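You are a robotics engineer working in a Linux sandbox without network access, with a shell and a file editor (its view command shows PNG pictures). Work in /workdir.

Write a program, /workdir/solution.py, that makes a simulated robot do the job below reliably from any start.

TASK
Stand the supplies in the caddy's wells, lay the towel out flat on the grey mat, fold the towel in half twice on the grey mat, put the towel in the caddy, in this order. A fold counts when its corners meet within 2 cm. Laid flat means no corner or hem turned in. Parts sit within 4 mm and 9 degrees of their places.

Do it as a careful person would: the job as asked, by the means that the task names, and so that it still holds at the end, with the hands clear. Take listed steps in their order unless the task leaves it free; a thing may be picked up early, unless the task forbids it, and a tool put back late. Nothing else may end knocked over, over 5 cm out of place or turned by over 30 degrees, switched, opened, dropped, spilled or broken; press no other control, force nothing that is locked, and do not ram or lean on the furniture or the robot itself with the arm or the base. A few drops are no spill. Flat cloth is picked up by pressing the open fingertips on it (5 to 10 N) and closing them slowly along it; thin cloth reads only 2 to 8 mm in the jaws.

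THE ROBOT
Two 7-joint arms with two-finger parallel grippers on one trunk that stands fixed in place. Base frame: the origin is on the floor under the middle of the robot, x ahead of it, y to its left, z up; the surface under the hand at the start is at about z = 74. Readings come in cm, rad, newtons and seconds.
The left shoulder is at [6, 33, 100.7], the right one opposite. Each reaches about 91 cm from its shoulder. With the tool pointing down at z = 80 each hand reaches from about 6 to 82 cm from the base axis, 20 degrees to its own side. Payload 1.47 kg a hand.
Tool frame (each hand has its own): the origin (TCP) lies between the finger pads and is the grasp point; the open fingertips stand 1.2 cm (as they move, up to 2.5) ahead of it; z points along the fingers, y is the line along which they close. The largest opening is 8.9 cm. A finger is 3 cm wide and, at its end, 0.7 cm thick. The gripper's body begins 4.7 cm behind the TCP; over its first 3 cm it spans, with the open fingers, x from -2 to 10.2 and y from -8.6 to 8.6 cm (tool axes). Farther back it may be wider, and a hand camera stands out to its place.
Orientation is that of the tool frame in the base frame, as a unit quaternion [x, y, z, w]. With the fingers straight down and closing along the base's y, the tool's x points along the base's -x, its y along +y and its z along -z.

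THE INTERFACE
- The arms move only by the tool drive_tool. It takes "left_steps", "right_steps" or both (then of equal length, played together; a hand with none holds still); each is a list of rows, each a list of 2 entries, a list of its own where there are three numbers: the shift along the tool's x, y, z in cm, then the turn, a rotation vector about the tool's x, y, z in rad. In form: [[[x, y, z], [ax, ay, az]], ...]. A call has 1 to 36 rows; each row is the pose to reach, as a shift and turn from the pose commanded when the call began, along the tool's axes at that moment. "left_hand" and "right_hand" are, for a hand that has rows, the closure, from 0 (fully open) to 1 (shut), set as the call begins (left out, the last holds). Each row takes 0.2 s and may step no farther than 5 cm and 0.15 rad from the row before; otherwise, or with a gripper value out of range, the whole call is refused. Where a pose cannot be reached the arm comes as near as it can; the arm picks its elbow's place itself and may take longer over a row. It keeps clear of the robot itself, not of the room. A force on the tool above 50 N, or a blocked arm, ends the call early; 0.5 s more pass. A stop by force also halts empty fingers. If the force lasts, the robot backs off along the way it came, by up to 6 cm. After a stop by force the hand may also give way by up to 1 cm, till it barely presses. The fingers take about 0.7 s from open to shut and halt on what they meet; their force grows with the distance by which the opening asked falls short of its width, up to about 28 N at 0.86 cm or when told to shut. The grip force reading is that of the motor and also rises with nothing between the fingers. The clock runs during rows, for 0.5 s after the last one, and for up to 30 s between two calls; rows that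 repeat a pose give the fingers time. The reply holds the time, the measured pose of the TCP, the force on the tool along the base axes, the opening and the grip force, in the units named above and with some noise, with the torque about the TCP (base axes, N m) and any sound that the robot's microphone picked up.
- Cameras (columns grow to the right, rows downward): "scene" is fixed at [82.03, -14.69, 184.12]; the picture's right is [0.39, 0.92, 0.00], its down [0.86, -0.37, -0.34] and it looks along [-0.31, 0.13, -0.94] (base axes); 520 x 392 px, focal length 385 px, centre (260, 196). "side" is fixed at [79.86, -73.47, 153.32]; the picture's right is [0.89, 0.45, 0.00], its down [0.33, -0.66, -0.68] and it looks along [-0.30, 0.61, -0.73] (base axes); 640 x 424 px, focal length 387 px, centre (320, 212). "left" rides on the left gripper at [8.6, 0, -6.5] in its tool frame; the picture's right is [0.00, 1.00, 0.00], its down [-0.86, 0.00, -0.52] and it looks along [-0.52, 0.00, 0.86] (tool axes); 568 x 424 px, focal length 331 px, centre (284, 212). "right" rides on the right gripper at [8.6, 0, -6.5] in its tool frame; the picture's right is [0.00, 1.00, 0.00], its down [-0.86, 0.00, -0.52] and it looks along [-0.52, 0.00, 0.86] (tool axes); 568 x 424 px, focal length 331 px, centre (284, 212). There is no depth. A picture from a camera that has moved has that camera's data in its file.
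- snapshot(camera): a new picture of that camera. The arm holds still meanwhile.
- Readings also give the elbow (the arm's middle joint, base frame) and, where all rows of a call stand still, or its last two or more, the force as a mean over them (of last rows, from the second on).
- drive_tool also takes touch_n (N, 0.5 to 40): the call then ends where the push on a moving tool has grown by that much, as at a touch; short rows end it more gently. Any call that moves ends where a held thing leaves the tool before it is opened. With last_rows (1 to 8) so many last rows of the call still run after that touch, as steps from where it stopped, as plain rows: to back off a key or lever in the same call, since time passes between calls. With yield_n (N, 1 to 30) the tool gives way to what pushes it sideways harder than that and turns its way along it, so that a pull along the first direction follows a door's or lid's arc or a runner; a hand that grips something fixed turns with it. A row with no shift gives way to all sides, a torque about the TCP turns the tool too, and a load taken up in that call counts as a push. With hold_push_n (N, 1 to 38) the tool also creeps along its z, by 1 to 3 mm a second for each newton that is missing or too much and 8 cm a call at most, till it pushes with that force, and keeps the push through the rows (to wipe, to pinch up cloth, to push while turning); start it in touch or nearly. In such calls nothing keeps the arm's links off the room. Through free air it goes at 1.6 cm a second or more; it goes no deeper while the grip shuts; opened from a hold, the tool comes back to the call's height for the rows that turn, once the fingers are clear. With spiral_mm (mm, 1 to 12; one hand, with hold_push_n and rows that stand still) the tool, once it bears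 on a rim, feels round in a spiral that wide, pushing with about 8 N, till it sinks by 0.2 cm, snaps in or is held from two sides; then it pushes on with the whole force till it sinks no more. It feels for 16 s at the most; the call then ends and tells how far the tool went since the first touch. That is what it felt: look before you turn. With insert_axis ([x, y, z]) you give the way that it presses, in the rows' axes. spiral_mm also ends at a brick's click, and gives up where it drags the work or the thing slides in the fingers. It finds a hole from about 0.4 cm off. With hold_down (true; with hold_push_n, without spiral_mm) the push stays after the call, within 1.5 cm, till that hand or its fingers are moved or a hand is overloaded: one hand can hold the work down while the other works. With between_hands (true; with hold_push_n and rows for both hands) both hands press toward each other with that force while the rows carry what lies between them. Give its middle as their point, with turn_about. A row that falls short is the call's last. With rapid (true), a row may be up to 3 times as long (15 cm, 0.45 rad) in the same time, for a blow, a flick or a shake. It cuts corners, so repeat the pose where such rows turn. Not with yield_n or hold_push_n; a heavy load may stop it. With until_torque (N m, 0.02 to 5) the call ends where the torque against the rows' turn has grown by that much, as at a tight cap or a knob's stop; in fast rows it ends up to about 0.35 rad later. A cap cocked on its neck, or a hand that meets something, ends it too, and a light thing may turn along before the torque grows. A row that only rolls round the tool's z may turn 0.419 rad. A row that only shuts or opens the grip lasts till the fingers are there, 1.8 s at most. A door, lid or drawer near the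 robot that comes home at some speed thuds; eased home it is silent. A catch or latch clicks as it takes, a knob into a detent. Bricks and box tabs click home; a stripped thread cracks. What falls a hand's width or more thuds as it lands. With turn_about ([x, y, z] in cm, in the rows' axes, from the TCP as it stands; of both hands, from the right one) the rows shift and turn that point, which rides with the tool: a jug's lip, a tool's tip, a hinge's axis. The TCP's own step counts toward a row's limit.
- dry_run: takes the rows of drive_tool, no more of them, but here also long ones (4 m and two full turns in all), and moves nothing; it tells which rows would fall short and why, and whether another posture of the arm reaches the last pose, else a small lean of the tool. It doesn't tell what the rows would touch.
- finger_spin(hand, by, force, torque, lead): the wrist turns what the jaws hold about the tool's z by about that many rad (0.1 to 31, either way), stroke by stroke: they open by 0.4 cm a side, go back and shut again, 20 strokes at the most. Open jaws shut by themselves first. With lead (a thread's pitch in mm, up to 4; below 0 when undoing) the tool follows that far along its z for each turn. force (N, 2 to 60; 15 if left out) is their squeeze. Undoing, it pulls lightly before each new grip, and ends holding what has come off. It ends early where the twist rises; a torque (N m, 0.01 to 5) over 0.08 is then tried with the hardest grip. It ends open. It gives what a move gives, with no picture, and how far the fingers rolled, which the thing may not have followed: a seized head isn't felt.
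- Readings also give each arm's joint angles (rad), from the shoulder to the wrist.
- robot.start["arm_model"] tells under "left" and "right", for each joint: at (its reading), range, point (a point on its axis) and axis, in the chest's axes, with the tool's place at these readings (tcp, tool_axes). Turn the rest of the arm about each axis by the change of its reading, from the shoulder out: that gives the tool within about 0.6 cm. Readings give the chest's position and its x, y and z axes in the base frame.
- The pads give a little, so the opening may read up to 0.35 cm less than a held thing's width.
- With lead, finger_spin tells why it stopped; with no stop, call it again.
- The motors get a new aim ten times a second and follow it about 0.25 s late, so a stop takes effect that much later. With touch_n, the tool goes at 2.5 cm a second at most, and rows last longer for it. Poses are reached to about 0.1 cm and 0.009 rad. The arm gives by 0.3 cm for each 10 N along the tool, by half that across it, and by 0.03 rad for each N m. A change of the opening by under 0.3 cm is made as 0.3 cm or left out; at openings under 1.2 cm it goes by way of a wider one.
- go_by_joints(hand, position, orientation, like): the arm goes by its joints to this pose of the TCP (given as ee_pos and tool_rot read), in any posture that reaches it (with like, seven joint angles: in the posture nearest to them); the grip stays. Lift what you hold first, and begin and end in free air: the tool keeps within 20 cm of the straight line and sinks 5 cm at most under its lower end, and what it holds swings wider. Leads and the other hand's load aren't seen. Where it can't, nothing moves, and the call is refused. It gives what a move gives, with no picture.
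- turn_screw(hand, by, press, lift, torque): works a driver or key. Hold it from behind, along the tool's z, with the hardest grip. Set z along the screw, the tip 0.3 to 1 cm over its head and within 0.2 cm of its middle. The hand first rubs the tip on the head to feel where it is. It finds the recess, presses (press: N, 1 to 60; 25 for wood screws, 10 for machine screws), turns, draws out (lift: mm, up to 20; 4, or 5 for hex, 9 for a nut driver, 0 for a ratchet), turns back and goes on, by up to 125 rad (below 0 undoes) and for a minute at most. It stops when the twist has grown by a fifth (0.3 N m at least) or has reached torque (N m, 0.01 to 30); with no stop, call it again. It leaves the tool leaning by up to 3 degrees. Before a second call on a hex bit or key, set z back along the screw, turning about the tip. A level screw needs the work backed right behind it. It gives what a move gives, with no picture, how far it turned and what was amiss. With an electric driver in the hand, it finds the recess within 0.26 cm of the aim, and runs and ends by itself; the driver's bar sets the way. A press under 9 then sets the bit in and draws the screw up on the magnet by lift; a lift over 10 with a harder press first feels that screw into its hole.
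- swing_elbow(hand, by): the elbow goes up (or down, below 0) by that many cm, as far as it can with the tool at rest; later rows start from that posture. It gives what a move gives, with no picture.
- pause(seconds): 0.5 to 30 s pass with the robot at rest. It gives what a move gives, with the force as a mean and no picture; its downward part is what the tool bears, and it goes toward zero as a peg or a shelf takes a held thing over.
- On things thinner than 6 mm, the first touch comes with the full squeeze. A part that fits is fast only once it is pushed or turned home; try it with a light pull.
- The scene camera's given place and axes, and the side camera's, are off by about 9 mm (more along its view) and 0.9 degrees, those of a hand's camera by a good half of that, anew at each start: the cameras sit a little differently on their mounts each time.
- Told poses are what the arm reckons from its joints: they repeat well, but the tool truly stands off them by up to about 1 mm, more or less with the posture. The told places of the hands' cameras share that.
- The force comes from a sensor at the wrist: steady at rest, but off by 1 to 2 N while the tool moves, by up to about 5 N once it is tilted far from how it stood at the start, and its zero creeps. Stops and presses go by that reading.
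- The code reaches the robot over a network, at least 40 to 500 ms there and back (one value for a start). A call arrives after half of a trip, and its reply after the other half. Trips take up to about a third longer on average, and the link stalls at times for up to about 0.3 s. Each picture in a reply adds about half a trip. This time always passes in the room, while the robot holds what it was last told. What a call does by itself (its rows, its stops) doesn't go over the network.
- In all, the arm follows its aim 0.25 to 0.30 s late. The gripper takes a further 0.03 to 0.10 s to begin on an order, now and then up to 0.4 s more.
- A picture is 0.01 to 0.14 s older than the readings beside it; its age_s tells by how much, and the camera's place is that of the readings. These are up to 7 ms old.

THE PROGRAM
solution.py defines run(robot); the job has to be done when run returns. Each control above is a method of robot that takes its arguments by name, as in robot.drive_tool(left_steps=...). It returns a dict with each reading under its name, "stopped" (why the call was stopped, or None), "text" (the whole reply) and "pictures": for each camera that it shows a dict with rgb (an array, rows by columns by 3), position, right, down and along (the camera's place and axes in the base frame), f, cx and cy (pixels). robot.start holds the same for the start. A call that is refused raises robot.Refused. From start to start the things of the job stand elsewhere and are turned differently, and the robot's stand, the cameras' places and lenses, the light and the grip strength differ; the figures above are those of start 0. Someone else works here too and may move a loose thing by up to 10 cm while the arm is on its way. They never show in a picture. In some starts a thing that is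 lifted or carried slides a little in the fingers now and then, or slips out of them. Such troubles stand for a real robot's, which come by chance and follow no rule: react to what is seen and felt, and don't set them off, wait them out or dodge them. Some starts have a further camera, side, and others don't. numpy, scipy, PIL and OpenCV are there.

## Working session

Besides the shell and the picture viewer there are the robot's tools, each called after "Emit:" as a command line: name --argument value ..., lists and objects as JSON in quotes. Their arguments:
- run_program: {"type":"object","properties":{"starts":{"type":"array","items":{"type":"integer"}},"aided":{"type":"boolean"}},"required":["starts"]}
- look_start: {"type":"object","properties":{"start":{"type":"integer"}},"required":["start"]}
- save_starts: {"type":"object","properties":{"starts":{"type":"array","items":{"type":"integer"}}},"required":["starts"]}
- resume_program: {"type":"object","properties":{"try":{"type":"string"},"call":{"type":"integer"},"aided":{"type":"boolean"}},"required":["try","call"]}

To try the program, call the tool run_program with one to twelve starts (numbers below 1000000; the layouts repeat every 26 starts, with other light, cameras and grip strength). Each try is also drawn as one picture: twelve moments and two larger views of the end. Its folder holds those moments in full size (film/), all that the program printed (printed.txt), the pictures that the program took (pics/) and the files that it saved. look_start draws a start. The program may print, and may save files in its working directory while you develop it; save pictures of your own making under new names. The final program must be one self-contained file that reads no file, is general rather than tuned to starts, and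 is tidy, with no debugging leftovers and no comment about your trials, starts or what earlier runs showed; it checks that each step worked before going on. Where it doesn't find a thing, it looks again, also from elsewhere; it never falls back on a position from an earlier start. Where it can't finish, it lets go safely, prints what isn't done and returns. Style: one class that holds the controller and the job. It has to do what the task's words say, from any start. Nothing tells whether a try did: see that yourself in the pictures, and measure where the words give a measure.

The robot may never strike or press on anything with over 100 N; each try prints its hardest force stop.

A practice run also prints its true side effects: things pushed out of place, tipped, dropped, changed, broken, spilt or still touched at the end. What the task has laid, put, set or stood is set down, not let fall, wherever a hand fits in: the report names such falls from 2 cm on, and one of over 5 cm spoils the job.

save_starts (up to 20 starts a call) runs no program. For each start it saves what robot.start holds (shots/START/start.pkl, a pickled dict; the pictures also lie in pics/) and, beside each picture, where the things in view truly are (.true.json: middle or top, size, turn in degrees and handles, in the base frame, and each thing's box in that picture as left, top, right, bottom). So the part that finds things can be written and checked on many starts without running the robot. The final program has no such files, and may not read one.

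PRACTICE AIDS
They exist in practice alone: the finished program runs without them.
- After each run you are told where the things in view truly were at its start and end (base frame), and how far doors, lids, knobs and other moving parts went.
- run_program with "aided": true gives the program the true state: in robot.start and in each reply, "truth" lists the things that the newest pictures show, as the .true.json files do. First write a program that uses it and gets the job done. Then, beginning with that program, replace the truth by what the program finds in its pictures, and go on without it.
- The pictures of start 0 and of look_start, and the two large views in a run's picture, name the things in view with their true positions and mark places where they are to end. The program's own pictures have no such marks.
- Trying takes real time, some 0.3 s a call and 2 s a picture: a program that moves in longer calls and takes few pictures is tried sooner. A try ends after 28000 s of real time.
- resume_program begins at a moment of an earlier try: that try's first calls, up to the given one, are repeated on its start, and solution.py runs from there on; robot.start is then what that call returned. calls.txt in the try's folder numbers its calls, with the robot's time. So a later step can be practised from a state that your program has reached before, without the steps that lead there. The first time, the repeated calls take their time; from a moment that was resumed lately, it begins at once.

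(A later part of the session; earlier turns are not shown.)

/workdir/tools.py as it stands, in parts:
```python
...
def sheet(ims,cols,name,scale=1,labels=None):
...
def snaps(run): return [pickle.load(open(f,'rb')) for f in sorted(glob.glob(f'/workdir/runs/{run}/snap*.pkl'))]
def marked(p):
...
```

Emit:
run_program --starts '[0,3,7,9,1,14,5,4,20,25,6,17]' --aided true

```text
start 0: the program ran to its end; ended at 99 s after 47 calls; force stops 0; side effects: none; picture: runs/011_start0/film.png
truly, at the start (base frame, cm): receiver battery middle [64.0, 25.1, 76.8], turned 75.0 degrees; shaft oiler middle [28.4, 35.4, 78.1], turned 17.0 degrees; spares case middle [64.1, 32.2, 76.3], turned 20.0 degrees; grease pot middle [38.4, 31.7, 76.3], turned -125.0 degrees; cell tester middle [39.4, 38.0, 77.2], turned 135.0 degrees; towel middle [72.2, 8.9, 76.3], its own corners [[72.8, 16.6, 74.3], [65.0, 8.6, 74.4], [67.0, -4.0, 74.5], [77.6, 17.6, 76.1]], 23% lying open; grey mat top [49.0, -24.2, 74.0], turned 90.0 degrees; caddy top [39.5, 10.4, 74.4], turned 90.0 degrees; pond caddy middle [39.5, 13.8, 75.5], turned -90.0 degrees; knurled nut middle [33.5, 51.0, 74.9], turned -90.0 degrees; scrap tray middle [50.5, 51.0, 75.5], turned -90.0 degrees; chipped propeller middle [33.5, 58.0, 75.3], turned -90.0 degrees
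truly, at the end (base frame, cm): receiver battery middle [64.0, 25.1, 76.8], turned 75.0 degrees; shaft oiler middle [28.4, 35.4, 78.1], turned 17.0 degrees; spares case middle [64.1, 32.2, 76.3], turned 20.0 degrees; grease pot middle [38.4, 31.7, 76.3], turned -125.0 degrees; cell tester middle [39.4, 38.0, 77.2], turned 135.0 degrees; towel middle [51.8, -44.9, 75.9], its own corners [[54.3, -49.5, 75.0], [32.1, -46.9, 75.7], [55.1, -51.5, 74.3], [50.3, -35.4, 74.3]], 35% lying open; grey mat top [49.0, -24.2, 74.0], turned 90.0 degrees; caddy top [39.5, 10.4, 74.4], turned 90.0 degrees; knurled nut middle [33.5, 51.0, 74.9], turned -90.0 degrees; chipped propeller middle [33.5, 58.0, 75.3], turned -90.0 degrees; scrap tray middle [50.5, 51.0, 75.5], turned -90.0 degrees; knurled nut middle [33.5, 65.0, 74.9], turned -90.0 degrees; spinner nut middle [33.5, 71.0, 75.2], turned -90.0 degrees
flat 0.35 [  5. -25.   1. -17. -23.   2.   6. -27.   0.   1. -11.   0.]

start 3: the program ran to its end; ended at 155 s after 67 calls; force stops 0; side effects: none; picture: runs/011_start3/film.png
truly, at the start (base frame, cm): receiver battery middle [68.0, 26.0, 76.8], turned 37.0 degrees; shaft oiler middle [28.8, 32.8, 78.1], turned -5.0 degrees; spares case middle [60.2, 26.7, 76.3], turned 13.0 degrees; grease pot middle [34.9, 33.8, 76.3], turned 33.0 degrees; cell tester middle [55.5, 31.6, 77.2], turned -177.0 degrees; towel middle [73.0, 11.2, 76.3], its own corners [[76.7, 17.7, 74.3], [66.3, 13.9, 74.4], [63.4, 1.2, 74.5], [81.3, 17.3, 76.4]], 23% lying open; grey mat top [49.0, -24.2, 74.0], turned 90.0 degrees; caddy top [39.5, 10.4, 74.4], turned 90.0 degrees; pond caddy middle [39.5, 13.8, 75.5], turned -90.0 degrees; knurled nut middle [33.5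, 51.0, 74.9], turned -90.0 degrees; scrap tray middle [50.5, 51.0, 75.5], turned -90.0 degrees
truly, at the end (base frame, cm): receiver battery middle [68.0, 26.0, 76.8], turned 37.0 degrees; shaft oiler middle [28.8, 32.8, 78.1], turned -5.0 degrees; spares case middle [60.2, 26.7, 76.3], turned 13.0 degrees; grease pot middle [34.9, 33.8, 76.3], turned 33.0 degrees; cell tester middle [55.5, 31.6, 77.2], turned -177.0 degrees; towel middle [53.9, -13.9, 75.3], its own corners [[61.9, -6.7, 74.3], [58.8, -5.6, 74.4], [58.2, -4.5, 75.1], [61.3, -1.5, 74.3]], 28% lying open; grey mat top [49.0, -24.2, 74.0], turned 90.0 degrees; caddy top [39.5, 10.4, 74.4], turned 90.0 degrees; knurled nut middle [33.5, 51.0, 74.9], turned -90.0 degrees; chipped propeller middle [33.5, 58.0, 75.3], turned -90.0 degrees; pond caddy middle [39.5, 13.8, 75.5], turned -90.0 degrees; scrap tray middle [50.5, 51.0, 75.5], turned -90.0 degrees; knurled nut middle [33.5, 65.0, 74.9], turned -90.0 degrees; spinner nut middle [33.5, 71.0, 75.2], turned -90.0 degrees
flat 0.94 [-19.  19.   1.  10.  20.   1.  14. -20.   0. -18. -19.   1.]
f1 0 [ 11.9  20.2   0.3   9.1  19.8   0.4  12.  -19.5   0.3  15.  -18.6   0.3]
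f2 [12.9 17.5  0.3  9.8 18.6  0.4  9.2 19.7  1.1 12.3 22.7  0.3]

start 7: the program ran to its end; ended at 145 s after 68 calls; force stops 0; side effects: none; picture: runs/011_start7/film.png
truly, at the start (base frame, cm): receiver battery middle [57.0, 22.2, 76.8], turned -72.0 degrees; shaft oiler middle [34.0, 35.7, 78.1], turned -135.0 degrees; spares case middle [58.0, 32.8, 76.3], turned 22.0 degrees; grease pot middle [43.8, 34.8, 76.3], turned -130.0 degrees; cell tester middle [67.5, 32.3, 77.2], turned -138.0 degrees; towel middle [63.7, 4.8, 76.4], its own corners [[64.8, 12.0, 74.3], [56.4, 5.0, 74.4], [58.0, -8.3, 74.3], [69.1, 13.3, 77.1]], 24% lying open; grey mat top [49.0, -24.2, 74.0], turned 90.0 degrees; caddy top [39.5, 10.4, 74.4], turned 90.0 degrees; pond caddy middle [39.5, 13.8, 75.5], turned -90.0 degrees; knurled nut middle [33.5, 51.0, 74.9], turned -90.0 degrees; scrap tray middle [50.5, 51.0, 75.5], turned -90.0 degrees; chipped propeller middle [33.5, 58.0, 75.3], turned -90.0 degrees
truly, at the end (base frame, cm): receiver battery middle [57.0, 22.2, 76.8], turned -72.0 degrees; shaft oiler middle [34.0, 35.7, 78.1], turned -135.0 degrees; spares case middle [58.0, 32.8, 76.3], turned 22.0 degrees; grease pot middle [43.8, 34.8, 76.3], turned -130.0 degrees; cell tester middle [67.5, 32.3, 77.2], turned -138.0 degrees; towel middle [55.2, -15.4, 75.1], its own corners [[64.3, -6.9, 74.3], [60.0, -7.3, 74.3], [58.4, -5.7, 75.9], [64.2, -4.3, 74.7]], 30% lying open; grey mat top [49.0, -24.2, 74.0], turned 90.0 degrees; caddy top [39.5, 10.4, 74.4], turned 90.0 degrees; knurled nut middle [33.5, 51.0, 74.9], turned -90.0 degrees; chipped propeller middle [33.5, 58.0, 75.3], turned -90.0 degrees; scrap tray middle [50.5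, 51.0, 75.5], turned -90.0 degrees; knurled nut middle [33.5, 65.0, 74.9], turned -90.0 degrees; pond caddy middle [39.5, 13.8, 75.5], turned -90.0 degrees
flat 0.98 [-18.  17.   1.  12.  19.   1.  14. -21.   0. -17. -20.   2.]
f1 1 [ 15.   18.9   0.3  10.7  18.4   0.3  10.9 -21.3   0.3  16.9 -20.2   0.3]
f2 [15.3 17.3  0.3 11.  16.9  0.3  9.4 18.5  1.9 15.2 19.9  0.7]

start 9: the program ran to its end; ended at 154 s after 67 calls; force stops 0; side effects: none; picture: runs/011_start9/film.png
truly, at the start (base frame, cm): receiver battery middle [52.9, 34.2, 76.8], turned 76.0 degrees; shaft oiler middle [32.2, 34.0, 78.1], turned -173.0 degrees; spares case middle [65.9, 34.5, 76.3], turned 146.0 degrees; grease pot middle [43.2, 35.3, 76.3], turned -96.0 degrees; cell tester middle [65.8, 25.4, 77.2], turned -43.0 degrees; towel middle [63.2, 8.2, 76.3], its own corners [[65.1, 15.5, 74.3], [56.0, 9.0, 74.4], [57.0, -4.5, 74.4], [69.4, 16.1, 76.4]], 23% lying open; grey mat top [49.0, -24.2, 74.0], turned 90.0 degrees; caddy top [39.5, 10.4, 74.4], turned 90.0 degrees; pond caddy middle [39.5, 13.8, 75.5], turned -90.0 degrees; knurled nut middle [33.5, 51.0, 74.9], turned -90.0 degrees; scrap tray middle [50.5, 51.0, 75.5], turned -90.0 degrees
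truly, at the end (base frame, cm): receiver battery middle [52.9, 34.2, 76.8], turned 76.0 degrees; shaft oiler middle [32.2, 34.0, 78.1], turned -173.0 degrees; spares case middle [65.9, 34.5, 76.3], turned 146.0 degrees; grease pot middle [43.2, 35.3, 76.3], turned -96.0 degrees; cell tester middle [65.8, 25.4, 77.2], turned -43.0 degrees; towel middle [50.9, -12.5, 76.1], its own corners [[54.1, -1.6, 75.7], [51.0, -1.7, 74.3], [56.7, -15.6, 80.5], [52.2, 0.0, 78.1]], 25% lying open; grey mat top [49.0, -24.2, 74.0], turned 90.0 degrees; caddy top [39.5, 10.4, 74.4], turned 90.0 degrees; knurled nut middle [33.5, 51.0, 74.9], turned -90.0 degrees; chipped propeller middle [33.5, 58.0, 75.3], turned -90.0 degrees; pond caddy middle [39.5, 13.8, 75.5], turned -90.0 degrees; scrap tray middle [50.5, 51.0, 75.5], turned -90.0 degrees; knurled nut middle [33.5, 65.0, 74.9], turned -90.0 degrees
flat 0.85 [-16.  20.   0.   3.  24.   0.  13. -15.   0. -18. -17.   2.]
f1 1 [  3.4  23.2   1.9   1.6  23.3   0.3  10.5 -14.9   0.3  17.9 -12.7   0.3]
f2 [ 5.1 22.6  1.7  2.  22.5  0.3  7.7  8.6  6.5  3.2 24.2  4.1]

start 1: the program ran to its end; ended at 153 s after 67 calls; force stops 0; side effects: none; picture: runs/011_start1/film.png
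truly, at the start (base frame, cm): receiver battery middle [60.5, 32.3, 76.8], turned -85.0 degrees; shaft oiler middle [35.2, 39.1, 78.1], turned -74.0 degrees; spares case middle [61.9, 38.7, 76.3], turned -8.0 degrees; grease pot middle [75.1, 31.0, 76.3], turned -99.0 degrees; cell tester middle [70.9, 36.9, 77.2], turned -9.0 degrees; towel middle [72.4, 15.0, 76.4], its own corners [[72.1, 23.0, 74.4], [65.9, 15.5, 74.8], [69.3, 2.2, 74.4], [78.0, 24.0, 76.2]], 22% lying open; grey mat top [54.0, -19.2, 74.0], turned 90.0 degrees; caddy top [44.5, 15.4, 74.4], turned 90.0 degrees; pond caddy middle [44.5, 18.8, 75.5], turned -90.0 degrees; scrap tray middle [55.5, 56.0, 75.5], turned -90.0 degrees; knurled nut middle [38.5, 56.0, 74.9], turned -90.0 degrees; chipped propeller middle [38.5, 63.0, 75.3], turned -90.0 degrees
truly, at the end (base frame, cm): receiver battery middle [60.5, 32.3, 76.8], turned -85.0 degrees; shaft oiler middle [35.2, 39.1, 78.1], turned -74.0 degrees; spares case middle [61.9, 38.7, 76.3], turned -8.0 degrees; grease pot middle [75.1, 31.0, 76.3], turned -99.0 degrees; cell tester middle [70.9, 36.9, 77.2], turned -9.0 degrees; towel middle [61.0, -9.9, 75.5], its own corners [[69.6, -1.3, 74.3], [64.2, -0.4, 74.3], [66.9, -15.3, 76.1], [68.3, 3.9, 75.0]], 32% lying open; grey mat top [54.0, -19.2, 74.0], turned 90.0 degrees; caddy top [44.5, 15.4, 74.4], turned 90.0 degrees; knurled nut middle [38.5, 56.0, 74.9], turned -90.0 degrees; chipped propeller middle [38.5, 63.0, 75.3], turned -90.0 degrees; pond caddy middle [44.5, 18.8, 75.5], turned -90.0 degrees; scrap tray middle [55.5, 56.0, 75.5], turned -90.0 degrees; knurled nut middle [38.5, 70.0, 74.9], turned -90.0 degrees
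flat 0.98 [-20.  18.   1.  10.  20.   1.  14. -19.   0. -18. -19.   2.]
f1 2 [ 15.3  19.    0.5   9.9  19.8   0.6  10.5 -19.4   0.3  16.7 -19.4   0.3]
f2 [15.6 17.9  0.3 10.2 18.8  0.3 12.9  3.9  2.1 14.3 23.1  1. ]

start 14: the program ran to its end; ended at 105 s after 43 calls; force stops 0; side effects: none; picture: runs/011_start14/film.png
truly, at the start (base frame, cm): receiver battery middle [39.9, 29.8, 76.8], turned 80.0 degrees; shaft oiler middle [34.3, 27.9, 78.1], turned -37.0 degrees; spares case middle [63.1, 26.0, 76.3], turned 52.0 degrees; grease pot middle [54.1, 27.1, 76.3], turned 168.0 degrees; cell tester middle [73.8, 23.0, 77.2], turned -68.0 degrees; towel middle [66.8, 7.4, 76.4], its own corners [[68.0, 14.7, 74.3], [59.5, 7.6, 74.4], [60.8, -5.1, 74.4], [72.8, 15.9, 76.4]], 23% lying open; grey mat top [54.0, -29.2, 74.0], turned 90.0 degrees; caddy top [44.5, 5.4, 74.4], turned 90.0 degrees; pond caddy middle [44.5, 8.8, 75.5], turned -90.0 degrees; knurled nut middle [38.5, 46.0, 74.9], turned -90.0 degrees; chipped propeller middle [38.5, 53.0, 75.3], turned -90.0 degrees; scrap tray middle [55.5, 46.0, 75.5], turned -90.0 degrees
truly, at the end (base frame, cm): receiver battery middle [39.9, 29.8, 76.8], turned 80.0 degrees; shaft oiler middle [34.3, 27.9, 78.1], turned -37.0 degrees; spares case middle [63.1, 26.0, 76.3], turned 52.0 degrees; grease pot middle [54.1, 27.1, 76.3], turned 168.0 degrees; cell tester middle [73.8, 23.0, 77.2], turned -68.0 degrees; towel middle [47.1, -27.4, 74.6], its own corners [[38.8, -10.1, 74.3], [55.4, -5.8, 74.3], [66.2, -43.8, 74.3], [34.8, -48.1, 74.3]], 84% lying open; grey mat top [54.0, -29.2, 74.0], turned 90.0 degrees; caddy top [44.5, 5.4, 74.4], turned 90.0 degrees; knurled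 nut middle [38.5, 46.0, 74.9], turned -90.0 degrees; chipped propeller middle [38.5, 53.0, 75.3], turned -90.0 degrees; knurled nut middle [38.5, 60.0, 74.9], turned -90.0 degrees; scrap tray middle [55.5, 46.0, 75.5], turned -90.0 degrees; spinner nut middle [38.5, 66.0, 75.2], turned -90.0 degrees
flat 0.84 [-15.  19.   0.   1.  23.   0.  12. -15.   0. -19. -19.   0.]

start 5: the program ran to its end; ended at 96 s after 45 calls; force stops 0; side effects: none; picture: runs/011_start5/film.png
truly, at the start (base frame, cm): receiver battery middle [66.0, 37.4, 76.8], turned -122.0 degrees; shaft oiler middle [55.4, 36.6, 78.1], turned -3.0 degrees; spares case middle [75.8, 36.1, 76.3], turned -61.0 degrees; grease pot middle [38.9, 42.7, 76.3], turned -134.0 degrees; cell tester middle [58.3, 46.6, 77.2], turned -137.0 degrees; towel middle [66.3, 13.8, 76.4], its own corners [[70.7, 19.5, 74.3], [59.7, 17.2, 74.4], [55.3, 4.7, 74.6], [74.3, 19.0, 75.9]], 23% lying open; grey mat top [49.0, -14.2, 74.0], turned 90.0 degrees; caddy top [39.5, 20.4, 74.4], turned 90.0 degrees; pond caddy middle [39.5, 23.8, 75.5], turned -90.0 degrees; knurled nut middle [33.5, 61.0, 74.9], turned -90.0 degrees; scrap tray middle [50.5, 61.0, 75.5], turned -90.0 degrees
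truly, at the end (base frame, cm): receiver battery middle [66.0, 37.4, 76.8], turned -122.0 degrees; shaft oiler middle [55.4, 36.6, 78.1], turned -3.0 degrees; spares case middle [75.8, 36.1, 76.3], turned -61.0 degrees; grease pot middle [38.9, 42.7, 76.3], turned -134.0 degrees; cell tester middle [58.3, 46.6, 77.2], turned -137.0 degrees; towel middle [51.9, -32.3, 76.1], its own corners [[49.8, -36.9, 74.3], [31.9, -35.0, 76.2], [53.2, -42.0, 75.2], [52.9, -16.2, 76.0]], 34% lying open; grey mat top [49.0, -14.2, 74.0], turned 90.0 degrees; caddy top [39.5, 20.4, 74.4], turned 90.0 degrees; knurled nut middle [33.5, 61.0, 74.9], turned -90.0 degrees; pond caddy middle [39.5, 23.8, 75.5], turned -90.0 degrees; scrap tray middle [50.5, 61.0, 75.5], turned -90.0 degrees
flat 0.34 [  1. -23.   0. -17. -21.   2.   4. -28.   1.   4.  -2.   2.]

start 4: the program ran to its end; ended at 119 s after 52 calls; force stops 0; side effects: none; picture: runs/011_start4/film.png
truly, at the start (base frame, cm): receiver battery middle [51.9, 15.3, 76.8], turned 88.0 degrees; shaft oiler middle [34.5, 15.3, 78.1], turned -85.0 degrees; spares case middle [60.3, 6.3, 76.3], turned 66.0 degrees; grease pot middle [45.4, 13.5, 76.3], turned -109.0 degrees; cell tester middle [67.3, 11.6, 77.2], turned -161.0 degrees; towel middle [65.1, -12.9, 76.4], its own corners [[68.7, -5.7, 74.3], [58.6, -10.6, 74.4], [56.5, -23.7, 74.4], [71.7, -6.3, 76.7]], 22% lying open; grey mat top [49.0, -44.2, 74.0], turned 90.0 degrees; caddy top [39.5, -9.6, 74.4], turned 90.0 degrees; propeller nozzle middle [36.5, 64.0, 75.8], turned -90.0 degrees; spinner nut middle [33.5, 51.0, 75.2], turned -90.0 degrees; knurled nut middle [33.5, 45.0, 74.9], turned -90.0 degrees; chipped propeller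 middle [33.5, 38.0, 75.3], turned -90.0 degrees; pond caddy middle [39.5, -6.2, 75.5], turned -90.0 degrees; knurled nut middle [33.5, 31.0, 74.9], turned -90.0 degrees; scrap tray middle [50.5, 31.0, 75.5], turned -90.0 degrees; leaflet middle [75.4, 48.0, 87.3], turned -90.0 degrees
truly, at the end (base frame, cm): receiver battery middle [51.9, 15.3, 76.8], turned 88.0 degrees; shaft oiler middle [34.5, 15.3, 78.1], turned -85.0 degrees; spares case middle [60.3, 6.3, 76.3], turned 66.0 degrees; grease pot middle [45.4, 13.5, 76.3], turned -109.0 degrees; cell tester middle [67.3, 11.6, 77.2], turned -161.0 degrees; towel middle [43.7, -42.1, 74.6], its own corners [[62.3, -58.6, 74.3], [30.8, -61.6, 74.3], [35.1, -25.0, 74.3], [51.5, -20.4, 74.3]], 80% lying open; grey mat top [49.0, -44.2, 74.0], turned 90.0 degrees; caddy top [39.5, -9.6, 74.4], turned 90.0 degrees; knurled nut middle [33.5, 31.0, 74.9], turned -90.0 degrees; scrap tray middle [50.5, 31.0, 75.5], turned -90.0 degrees
flat 0.8 [ 13. -14.   0. -18. -17.   0. -14.  19.   0.   2.  24.   0.]

start 20: the program ran to its end; ended at 114 s after 53 calls; force stops 0; side effects: none; picture: runs/011_start20/film.png
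truly, at the start (base frame, cm): receiver battery middle [62.4, 5.2, 76.8], turned 92.0 degrees; shaft oiler middle [29.1, 2.7, 78.1], turned -62.0 degrees; spares case middle [55.0, 3.0, 76.3], turned -164.0 degrees; grease pot middle [39.8, 5.1, 76.3], turned 91.0 degrees; cell tester middle [46.9, 2.3, 77.2], turned 133.0 degrees; towel middle [68.8, -21.1, 76.4], its own corners [[70.8, -13.6, 74.3], [61.6, -20.3, 74.5], [61.8, -33.4, 74.6], [75.1, -13.4, 76.4]], 22% lying open; grey mat top [49.0, -54.2, 74.0], turned 90.0 degrees; caddy top [39.5, -19.6, 74.4], turned 90.0 degrees; pond caddy middle [39.5, -16.2, 75.5], turned -90.0 degrees; scrap tray middle [50.5, 21.0, 75.5], turned -90.0 degrees; knurled nut middle [33.5, 21.0, 74.9], turned -90.0 degrees; chipped propeller middle [33.5, 28.0, 75.3], turned -90.0 degrees
truly, at the end (base frame, cm): receiver battery middle [62.4, 5.2, 76.8], turned 92.0 degrees; shaft oiler middle [29.1, 2.7, 78.1], turned -62.0 degrees; spares case middle [55.0, 3.0, 76.3], turned -164.0 degrees; grease pot middle [39.8, 5.1, 76.3], turned 91.0 degrees; cell tester middle [46.9, 2.3, 77.2], turned 133.0 degrees; towel middle [42.3, -73.8, 76.1], its own corners [[39.7, -66.5, 74.3], [53.4, -76.1, 76.2], [46.5, -81.9, 77.3], [43.7, -71.4, 74.3]], 28% lying open; grey mat top [49.0, -54.2, 74.0], turned 90.0 degrees; caddy top [39.5, -19.6, 74.4], turned 90.0 degrees; chipped propeller middle [33.5, 28.0, 75.3], turned -90.0 degrees; knurled nut middle [33.5, 21.0, 74.9], turned -90.0 degrees; scrap tray middle [50.5, 21.0, 75.5], turned -90.0 degrees
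flat 0.28 [ -9. -12.   0.   4. -22.   2.  -2. -28.   3.  -5. -17.   0.]

start 25: the program ran to its end; ended at 157 s after 67 calls; force stops 0; side effects: none; picture: runs/011_start25/film.png
truly, at the start (base frame, cm): receiver battery middle [48.6, 0.6, 76.8], turned 14.0 degrees; shaft oiler middle [37.5, 3.7, 78.1], turned -2.0 degrees; spares case middle [66.7, -1.1, 76.3], turned 2.0 degrees; grease pot middle [79.6, -7.2, 76.3], turned -75.0 degrees; cell tester middle [33.1, -1.5, 77.2], turned -175.0 degrees; towel middle [73.2, -25.7, 76.4], its own corners [[74.4, -18.1, 74.3], [66.1, -25.5, 74.4], [66.8, -38.0, 74.5], [79.1, -17.0, 76.7]], 23% lying open; grey mat top [54.0, -59.2, 74.0], turned 90.0 degrees; caddy top [44.5, -24.6, 74.4], turned 90.0 degrees; propeller nozzle middle [41.5, 49.0, 75.8], turned -90.0 degrees; spinner nut middle [38.5, 36.0, 75.2], turned -90.0 degrees; knurled nut middle [38.5, 30.0, 74.9], turned -90.0 degrees; pond caddy middle [44.5, -21.2, 75.5], turned -90.0 degrees; chipped propeller middle [38.5, 23.0, 75.3], turned -90.0 degrees
truly, at the end (base frame, cm): receiver battery middle [48.6, 0.6, 76.8], turned 14.0 degrees; shaft oiler middle [37.5, 3.7, 78.1], turned -2.0 degrees; spares case middle [66.7, -1.1, 76.3], turned 2.0 degrees; grease pot middle [79.6, -7.2, 76.3], turned -75.0 degrees; cell tester middle [33.1, -1.5, 77.2], turned -175.0 degrees; towel middle [47.3, -76.8, 75.9], its own corners [[50.6, -86.4, 77.9], [29.0, -70.7, 77.0], [39.6, -76.0, 74.3], [52.2, -74.8, 74.8]], 29% lying open; grey mat top [54.0, -59.2, 74.0], turned 90.0 degrees; caddy top [44.5, -24.6, 74.4], turned 90.0 degrees; propeller nozzle middle [41.5, 49.0, 75.8], turned -90.0 degrees; spinner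 nut middle [38.5, 36.0, 75.2], turned -90.0 degrees; knurled nut middle [38.5, 30.0, 74.9], turned -90.0 degrees; chipped propeller middle [38.5, 23.0, 75.3], turned -90.0 degrees; knurled nut middle [38.5, 16.0, 74.9], turned -90.0 degrees
flat 0.29 [ -3. -27.   4. -25. -12.   3. -14. -17.   0.  -2. -16.   1.]

start 6: the program ran to its end; ended at 167 s after 77 calls; force stops 0; side effects: none; picture: runs/011_start6/film.png
truly, at the start (base frame, cm): receiver battery middle [61.1, 63.7, 76.8], turned 93.0 degrees; shaft oiler middle [29.2, 62.3, 78.1], turned 75.0 degrees; spares case middle [67.1, 55.6, 76.3], turned 89.0 degrees; grease pot middle [47.3, 63.9, 76.3], turned 146.0 degrees; cell tester middle [24.2, 64.7, 77.2], turned 109.0 degrees; towel middle [64.2, 38.4, 76.3], its own corners [[65.7, 46.1, 74.3], [57.0, 38.9, 74.4], [58.0, 26.4, 74.4], [70.5, 46.6, 76.8]], 23% lying open; grey mat top [49.0, 5.8, 74.0], turned 90.0 degrees; caddy top [39.5, 40.4, 74.4], turned 90.0 degrees; teal t-shirt middle [47.6, -28.2, 76.6], its own corners (two of the hem, then the upper outer ends) [[42.5, -38.5, 74.2], [40.8, -21.2, 74.7], [46.5, -24.1, 74.1], [47.2, -32.8, 74.1]], the middle of its top edge [48.9, -21.3, 75.1], 22% lying open; knurled nut middle [33.5, 81.0, 74.9], turned -90.0 degrees; chipped propeller middle [33.5, 88.0, 75.3], turned -90.0 degrees
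truly, at the end (base frame, cm): receiver battery middle [61.1, 63.7, 76.8], turned 93.0 degrees; shaft oiler middle [29.2, 62.3, 78.1], turned 75.0 degrees; spares case middle [67.1, 55.6, 76.3], turned 89.0 degrees; grease pot middle [47.3, 63.9, 76.3], turned 146.0 degrees; cell tester middle [24.2, 64.7, 77.2], turned 109.0 degrees; towel middle [54.5, -2.8, 75.2], its own corners [[62.7, 2.3, 75.6], [56.2, -10.1, 75.4], [63.1, -13.7, 74.4], [55.7, -14.0, 74.3]], 32% lying open; grey mat top [49.0, 5.8, 74.0], turned 90.0 degrees; caddy top [39.5, 40.4, 74.4], turned 90.0 degrees; teal t-shirt middle [47.6, -28.2, 76.6], its own corners (two of the hem, then the upper outer ends) [[42.5, -38.5, 74.2], [40.8, -21.2, 74.7], [46.5, -24.1, 74.1], [47.2, -32.8, 74.1]], the middle of its top edge [48.9, -21.3, 75.1], 22% lying open; folded teal t-shirt middle [45.0, -54.7, 77.1], turned -89.0 degrees; folded teal t-shirt middle [46.0, -54.3, 75.0], turned -91.0 degrees
flat 0.97 [ 14.  19.   0. -17.  19.   2. -22. -17.   0.  10. -21.   0.]
f1 0 [ 10.7  18.4   0.3  17.1  18.2   0.3  13.8 -20.3   0.4   6.2 -20.7   0.3]
f2 [ 13.7  -3.5   1.6   7.2 -15.9   1.4  14.1 -19.5   0.4   6.7 -19.8   0.3]

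start 17: the program ran to its end; ended at 134 s after 57 calls; force stops 0; side effects: none; picture: runs/011_start17/film.png
truly, at the start (base frame, cm): receiver battery middle [34.8, 77.3, 76.8], turned -58.0 degrees; shaft oiler middle [25.4, 77.6, 78.1], turned 58.0 degrees; spares case middle [27.4, 84.1, 76.3], turned -122.0 degrees; grease pot middle [44.6, 78.5, 76.3], turned 81.0 degrees; cell tester middle [76.6, 65.1, 77.2], turned -142.0 degrees; towel middle [71.1, 51.2, 76.3], its own corners [[68.9, 59.3, 74.3], [64.1, 48.9, 74.4], [70.7, 37.2, 74.4], [74.1, 61.2, 76.2]], 23% lying open; grey mat top [49.0, 20.8, 74.0], turned 90.0 degrees; caddy top [39.5, 55.4, 74.4], turned 90.0 degrees; teal t-shirt middle [47.6, -13.2, 76.6], its own corners (two of the hem, then the upper outer ends) [[42.5, -23.5, 74.2], [40.8, -6.2, 74.7], [46.5, -9.1, 74.1], [47.2, -17.8, 74.1]], the middle of its top edge [48.9, -6.3, 75.1], 22% lying open
truly, at the end (base frame, cm): receiver battery middle [34.8, 77.3, 76.8], turned -58.0 degrees; shaft oiler middle [25.4, 77.6, 78.1], turned 58.0 degrees; spares case middle [27.4, 84.1, 76.3], turned -122.0 degrees; grease pot middle [44.6, 78.5, 76.3], turned 81.0 degrees; cell tester middle [76.6, 65.1, 77.2], turned -142.0 degrees; towel middle [40.9, 19.6, 74.9], its own corners [[58.3, 33.8, 74.3], [30.5, 37.6, 75.8], [33.0, 0.0, 75.7], [39.6, 22.1, 74.3]], 63% lying open; grey mat top [49.0, 20.8, 74.0], turned 90.0 degrees; caddy top [39.5, 55.4, 74.4], turned 90.0 degrees; folded teal t-shirt middle [45.0, -39.7, 77.1], turned -89.0 degrees; folded teal t-shirt middle [46.0, -39.3, 75.0], turned -91.0 degrees
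flat 0.63 [  9.  13.   0. -18.  17.   2. -16. -21.   2.  -9.   1.   0.]
```

```bash
cd /workdir; for s in 0 5 20 25 17 4 14 9; do echo == $s; grep -E "^(PINCH|SEEN|LENGTH|EDGE|SHORT|TAUT)" runs/011_start$s/log.txt | cut -c1-150 | awk '{ if ($1=="TAUT") printf "T%s:%s ",$2,$3; else print }' | head -16; done
```

```text
== 0
SEEN [69.86 -5.62] k 2 off [-2.86  1.62]
PINCH right k 2 open 0.0 rel [ 0.67 -1.67] lean 0.1
PINCH right k 2 open 0.44 rel [ 0.34 -0.74] lean 0.1
SEEN [44.55 -5.26] k 0 off [-0.55  0.46]
LENGTH 45.538888944576
PINCH left k 0 open 0.24 rel [-0.02  0.58] lean 0.1
T44.0:0.5 T45.5:0.78 T47.0:1.8 SEEN [57.43 -8.76] k 1 off [-0.83  0.46]
EDGE 28.058396684809352
PINCH right k 1 open 0.35 rel [-0.06  0.13] lean 0.1
SHORT t: 79.3 | left_ee_pos: [55.24, -6.75, 112.42] | left_tool_rot: [0.966, 0.246, 0.035, 0.066] | left_ft_force: [-0.2, -21.2, -0.8] | left_ft_torqu
SHORT t: 80.6 | left_ee_pos: [56.25, -4.22, 112.39] | left_tool_rot: [0.964, 0.257, 0.049, 0.045] | left_ft_force: [-0.1, 0.1, -0.2] | left_ft_torque:
T34.5:0.05 T36.0:-0.05 T37.5:0.0 T39.0:-0.0 T40.5:-0.05 == 5
SEEN [56.68  3.72] k 2 off [-1.38  0.98]
PINCH right k 2 open 0.4 rel [-0.03  0.4 ] lean 0.1
SEEN [30.89 -4.88] k 0 off [ 0.51 -0.32]
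LENGTH 45.656286565571506
PINCH left k 0 open 0.29 rel [0.02 0.51] lean 0.1
T44.0:0.53 T45.5:0.46 T47.0:0.92 T48.5:1.48 T50.0:2.65 SEEN [58.25 -0.06] k 1 off [0.05 0.16]
EDGE 29.57445514232854
PINCH right k 1 open 0.32 rel [-0.16  1.17] lean 0.1
SHORT t: 74.2 | left_ee_pos: [55.55, 2.86, 112.59] | left_tool_rot: [-0.408, 0.913, -0.012, -0.009] | left_ft_force: [-1.5, -21.5, -0.3] | left_ft_tor
SHORT t: 75.8 | left_ee_pos: [56.45, 5.74, 112.33] | left_tool_rot: [-0.435, 0.9, 0.012, 0.007] | left_ft_force: [-0.1, 0.1, 0.0] | left_ft_torque: [-
T34.5:-0.4 T36.0:-0.3 T37.5:-0.5 T39.0:-0.25 T40.5:-0.25 == 20
SEEN [ 63.95 -34.34] k 2 off [-2.15  0.94]
PINCH right k 2 open 0.36 rel [ 0.01 -0.34] lean 0.1
SEEN [ 35.05 -41.04] k 0 off [-0.05  0.14]
LENGTH 45.94111468196094
PINCH left k 0 open 0.0 rel [ 0.8 -2.8] lean 0.44
PINCH left k 0 open 0.0 rel [ 0.44 -2.99] lean 0.47
PINCH left k 0 open 0.0 rel [ 0.23 -2.93] lean 0.51
T44.0:0.25 T45.5:0.04 T47.0:0.07 T48.5:0.14 T50.0:0.11 SHORT t: 70.5 | left_ee_pos: [29.72, -39.49, 78.83] | left_tool_rot: [-0.357, 0.924, -0.137, -0.007] | left_ft_force: [0.0, 0.2, -0.2] | left_ft_torqu
SEEN [ 76.6  -49.15] k 1 off [-8.6  -7.15]
EDGE 47.509661285397016
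PINCH right k 1 open 0.51 rel [ 9.61 -1.58] lean 0.08
T34.5:0.2 T36.0:0.25 T37.5:0.15 T39.0:0.25 T40.5:0.25 == 25
SEEN [ 69.35 -38.97] k 2 off [-2.55  0.97]
PINCH right k 2 open 0.33 rel [-0.05 -0.03] lean 0.1
SEEN [ 38.2  -50.83] k 0 off [ 0.2  -1.37]
LENGTH 42.817779972414336
PINCH right k 0 open 0.48 rel [-1.18 -1.13] lean 0.1
SEEN [ 36.99 -60.5 ] k 2 off [0.71 0.9 ]
LENGTH 38.881107542220754
SHORT t: 90.3 | left_ee_pos: [34.66, -51.07, 83.23] | left_tool_rot: [-0.425, 0.754, -0.498, -0.06] | left_ft_force: [2.1, -0.5, -1.2] | left_ft_torqu
SHORT t: 93.5 | left_ee_pos: [34.64, -51.13, 82.81] | left_tool_rot: [-0.426, 0.753, -0.498, -0.059] | left_ft_force: [1.2, 0.0, -2.2] | left_ft_torqu
PINCH left k 2 open 0.0 rel [ 5.24 -6.99] lean 1.0
SHORT t: 95.7 | left_ee_pos: [35.25, -51.11, 83.53] | left_tool_rot: [-0.43, 0.749, -0.5, -0.061] | left_ft_force: [1.7, -0.4, -2.1] | left_ft_torque:
SHORT t: 98.7 | left_ee_pos: [35.19, -51.1, 83.4] | left_tool_rot: [-0.43, 0.749, -0.5, -0.061] | left_ft_force: [1.3, 0.1, -2.2] | left_ft_torque: [-
PINCH left k 2 open 0.0 rel [ 4.77 -7.59] lean 1.0
SHORT t: 101.0 | left_ee_pos: [36.04, -50.78, 83.51] | left_tool_rot: [-0.43, 0.751, -0.494, -0.086] | left_ft_force: [1.2, 0.5, -1.9] | left_ft_torqu
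SHORT t: 104.2 | left_ee_pos: [36.02, -50.82, 83.44] | left_tool_rot: [-0.429, 0.751, -0.494, -0.086] | left_ft_force: [1.5, 0.0, -2.2] | left_ft_torq
PINCH left k 2 open 0.0 rel [ 4.27 -7.62] lean 0.99
== 17
SEEN [70.53 37.08] k 2 off [0.17 0.12]
PINCH left k 2 open 0.42 rel [-0.17  0.9 ] lean 0.1
SEEN [33.4  14.83] k 0 off [ 0.3  -0.13]
LENGTH 42.1079951788914
PINCH left k 0 open 0.23 rel [-0.12  1.14] lean 0.1
SEEN [22.39 17.76] k 2 off [ 0.41 -0.36]
LENGTH 49.66257732711116
SHORT t: 72.1 | left_ee_pos: [66.36, 41.25, 79.53] | left_tool_rot: [0.923, -0.384, -0.001, -0.001] | left_ft_force: [-0.6, -0.3, -0.1] | left_ft_torq
PINCH right k 2 open 0.0 rel [-0.3  -1.73] lean 0.1
PINCH right k 2 open 0.42 rel [-0.17  1.27] lean 0.1
T44.0:0.53 T45.5:0.67 T47.0:1.06 T48.5:1.66 T50.0:2.86 SEEN [63.4  16.48] k 1 off [-0.4   0.02]
EDGE 35.24692833217755
PINCH left k 1 open 0.34 rel [-0.09  0.17] lean 0.1
T34.5:1.5 T36.0:3.0 == 4
SEEN [ 58.63 -26.04] k 2 off [-2.13  2.34]
PINCH right k 2 open 0.35 rel [0.3  0.14] lean 0.1
SEEN [ 32.58 -38.18] k 0 off [-0.68  0.38]
LENGTH 43.604179845514814
PINCH right k 0 open 0.32 rel [-0.12  2.02] lean 0.1
SEEN [ 38.15 -29.5 ] k 2 off [-0.95  0.1 ]
LENGTH 45.56094197786311
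PINCH left k 2 open 0.27 rel [-0.12  1.14] lean 0.1
T44.0:0.5 T45.5:0.95 T47.0:1.31 T48.5:2.01 SEEN [ 65.9  -37.38] k 1 off [-0.6   0.38]
EDGE 36.81562687221416
PINCH right k 1 open 0.27 rel [-0.23  1.39] lean 0.1
T34.5:2.35 T36.0:3.8 == 14
SEEN [63.81 -6.86] k 2 off [-3.01  1.76]
PINCH right k 2 open 0.29 rel [0.01 0.2 ] lean 0.1
SEEN [ 45.12 -11.54] k 0 off [-0.52 -0.36]
LENGTH 46.133258645785105
PINCH left k 0 open 0.29 rel [-0.11  1.19] lean 0.1
T44.0:0.42 T45.5:0.39 T47.0:0.95 T48.5:1.38 T50.0:1.91 SEEN [ 70.07 -25.06] k 3 off [-0.47  0.36]
EDGE 36.78520847205032
PINCH right k 3 open 0.33 rel [-0.15  1.21] lean 0.1
T34.5:0.7 T36.0:1.8 T37.5:6.2 == 9
SEEN [59.61 -6.27] k 2 off [-2.61  1.77]
PINCH right k 2 open 0.31 rel [0.38 0.55] lean 0.1
SEEN [39.15 -7.24] k 0 off [-0.45 -0.46]
LENGTH 46.18672214450407
PINCH left k 0 open 0.27 rel [-0.05  1.24] lean 0.1
T44.0:0.42 T45.5:0.14 T47.0:0.32 T48.5:0.88 T50.0:1.77 SEEN [ 64.31 -19.64] k 3 off [ 0.29 -0.06]
EDGE 36.794921501174215
PINCH right k 3 open 0.37 rel [-0.05  0.19] lean 0.1
T34.5:1.2 T36.0:3.2 PINCH left k 0 open 0.31 rel [ 0.01 -0.43] lean 0.1
PINCH right k 3 open 0.51 rel [-0.26  2.48] lean 0.1
PINCH right k 2 open 1.16 rel [-1.07 -1.92] lean 0.1
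```

```bash
cd /workdir; cat > show.py <<'EOF'
import sys
from tools import *
run,starts,tags=sys.argv[1],sys.argv[2].split(','),sys.argv[3].split(',')
scale=float(sys.argv[4]) if len(sys.argv)>4 else .6
cols=int(sys.argv[5]) if len(sys.argv)>5 else len(tags)
ims=[];lab=[]
for s in starts:
    S=snaps(f'{run}_start{s}')
    for t in tags:
        P=[p for p in S if p['tag']==t.split('#')[0]]
        k=int(t.split('#')[1]) if '#' in t else -1
        try: im=marked(P[k])
        except IndexError: im=np.zeros((424,568,3),np.uint8)
        if im.shape[1]==640: im=im[:,20:588]
        ims.append(im); lab.append(s)
sheet(ims,cols,'v/a.png',scale,lab)
EOF
python3 show.py 011 0,5,20,17,4,14 tube,diag,triangle,sheet,laid .6
```

```text
(no output)
```

View /workdir/v/a.png

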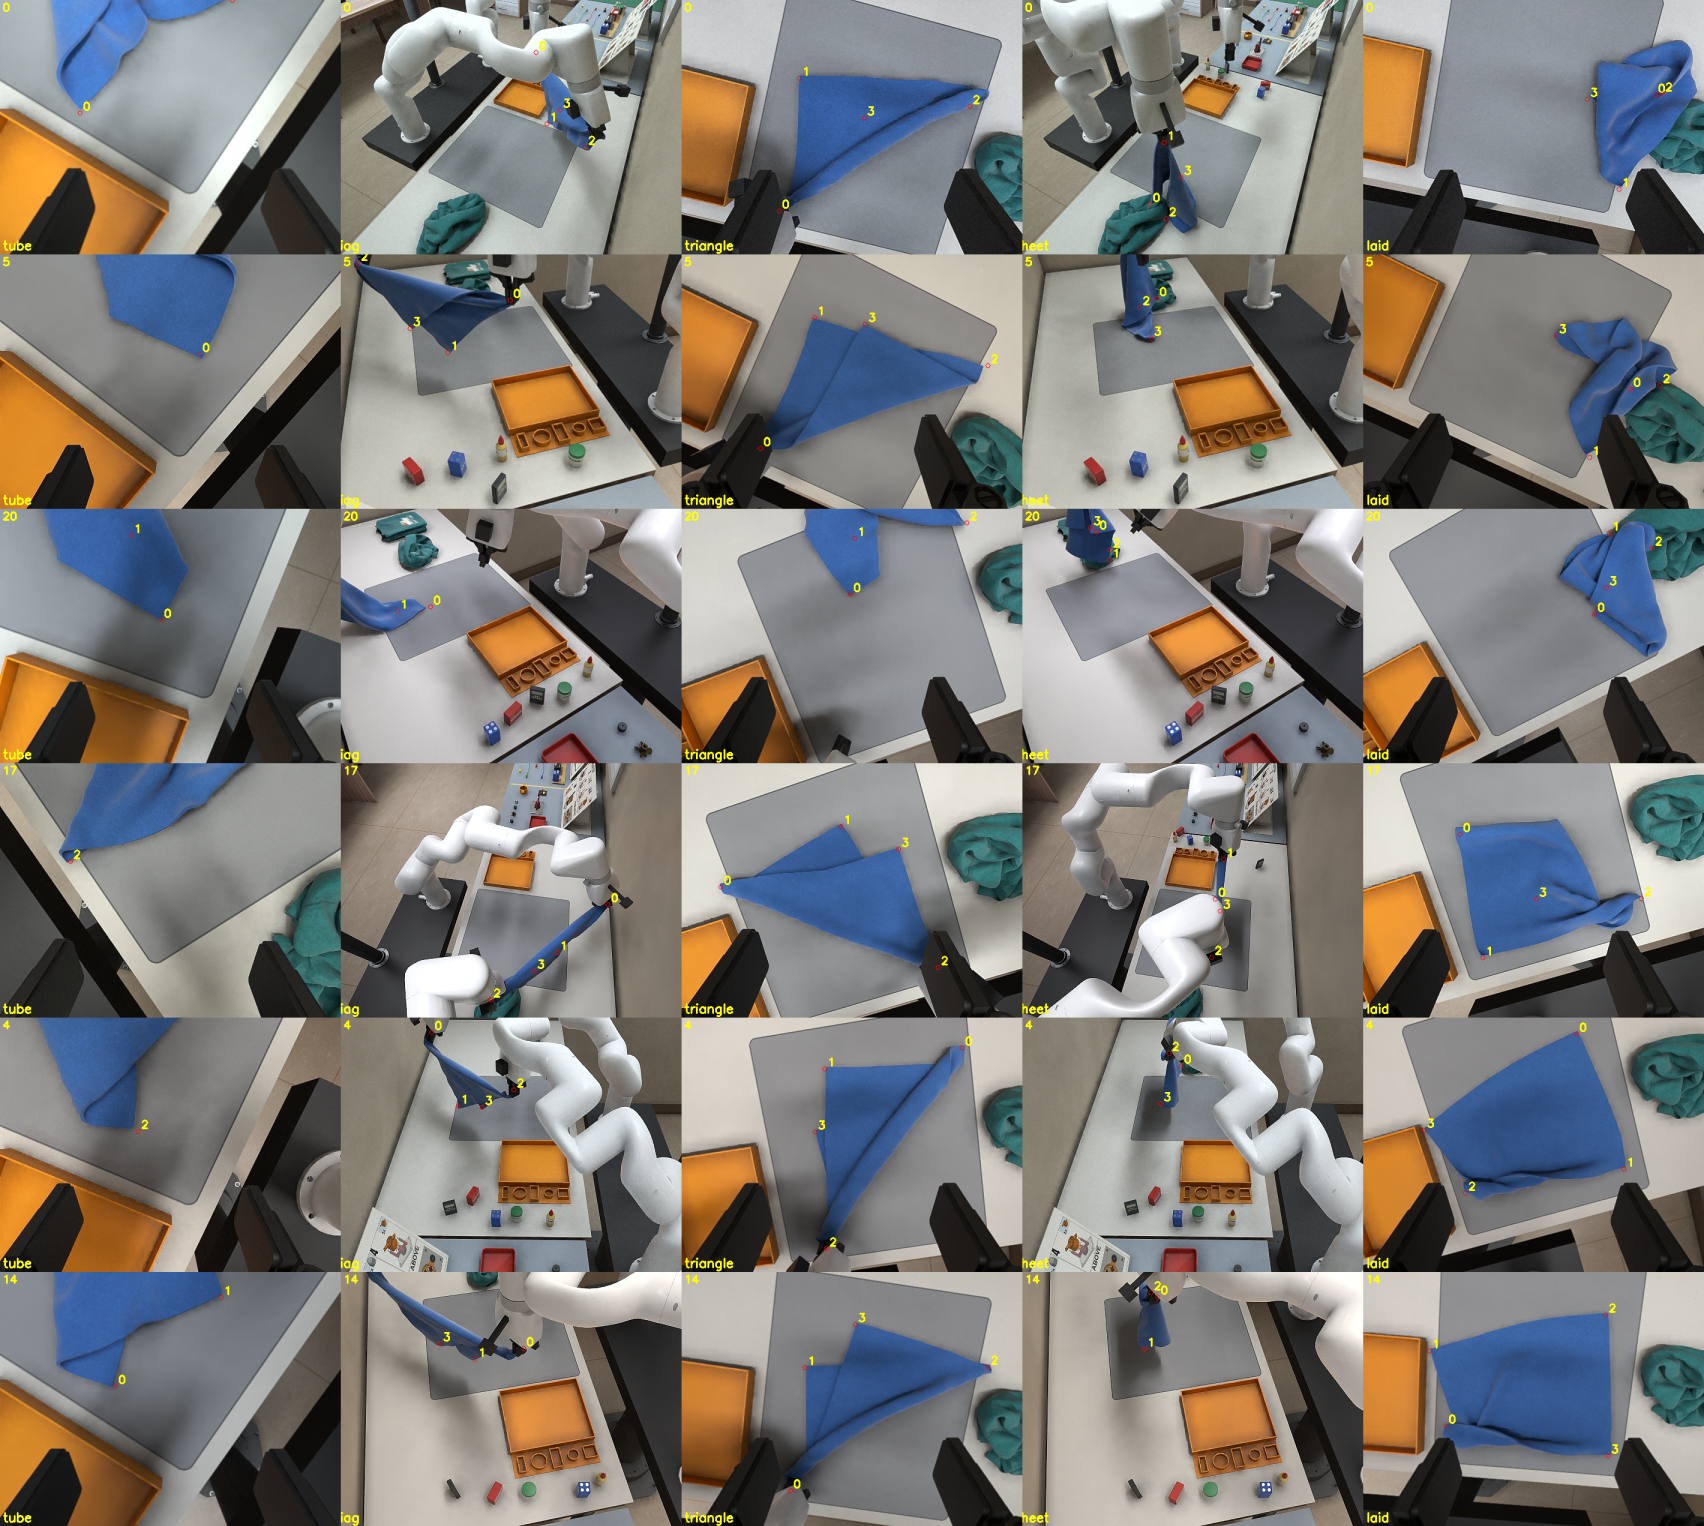

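```bash
cd /workdir; for s in 3 7 1 6; do echo == $s; grep -E "^(PINCH|EDGE|SHORT|TAUT|STRIP)" runs/011_start$s/log.txt | cut -c1-150 | awk '{ if ($1=="TAUT") printf "T%s:%s ",$2,$3; else print }' | tail -n +3; done; python3 show.py 011 3,7,1,6 "triangle,laid,fold1,fold2 end,fold2" .6
```

```text
== 3
T44.0:0.92 T45.5:1.24 T47.0:2.02 T48.5:3.04 EDGE 35.92643361664729
PINCH right k 3 open 0.33 rel [-0.13  0.49] lean 0.1
T34.5:0.25 T36.0:0.65 T37.5:3.15 PINCH left k 0 open 0.33 rel [-0.01 -0.  ] lean 0.1
PINCH right k 3 open 0.27 rel [-0.17  2.03] lean 0.1
STRIP [ 54.57 -23.93] 17.151071548461914 40.638240814208984
PINCH right k 2 open 0.39 rel [-1.91 -1.71] lean 0.1
== 7
T44.0:0.25 T45.5:0.42 T47.0:0.88 T48.5:1.38 T50.0:2.33 EDGE 36.9991040232484
PINCH right k 3 open 0.36 rel [-0.07  0.19] lean 0.1
T34.5:0.3 T36.0:0.55 T37.5:3.85 PINCH left k 0 open 0.28 rel [0.06 0.04] lean 0.1
PINCH right k 3 open 0.32 rel [-0.25  2.64] lean 0.1
STRIP [ 55.85 -25.72] 18.269975662231445 41.06813049316406
PINCH right k 2 open 0.44 rel [-0.08  0.22] lean 0.1
== 1
T44.0:0.28 T45.5:0.57 T47.0:1.1 T48.5:1.84 EDGE 36.04362677770425
PINCH right k 3 open 0.35 rel [-0.    0.13] lean 0.1
T34.5:-0.1 T36.0:0.45 T37.5:3.2 PINCH left k 0 open 0.28 rel [-0.08  0.2 ] lean 0.1
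PINCH right k 3 open 0.47 rel [-0.19  1.89] lean 0.1
STRIP [ 60.91 -19.34] 18.410547256469727 40.878746032714844
PINCH right k 2 open 0.28 rel [-0.73 -1.75] lean 0.1
== 6
PINCH right k 2 open 0.27 rel [0.02 0.74] lean 0.1
T44.0:0.78 T45.5:1.66 T47.0:2.58 EDGE 36.639665053354285
PINCH left k 1 open 0.36 rel [-0.02  0.2 ] lean 0.1
T34.5:0.05 T36.0:0.9 T37.5:3.9 PINCH right k 2 open 0.39 rel [ 0.06 -0.3 ] lean 0.1
PINCH left k 1 open 0.48 rel [-0.23  2.34] lean 0.1
SHORT t: 140.4 | left_ee_pos: [61.38, 22.75, 88.45] | left_tool_rot: [-0.704, 0.71, -0.001, -0.001] | left_ft_force: [0.3, 0.1, -0.6] | left_ft_torque
STRIP [54.72  5.93] 39.6578369140625 19.182361602783203
PINCH left k 0 open 0.27 rel [-0.7  -1.72] lean 0.1
```

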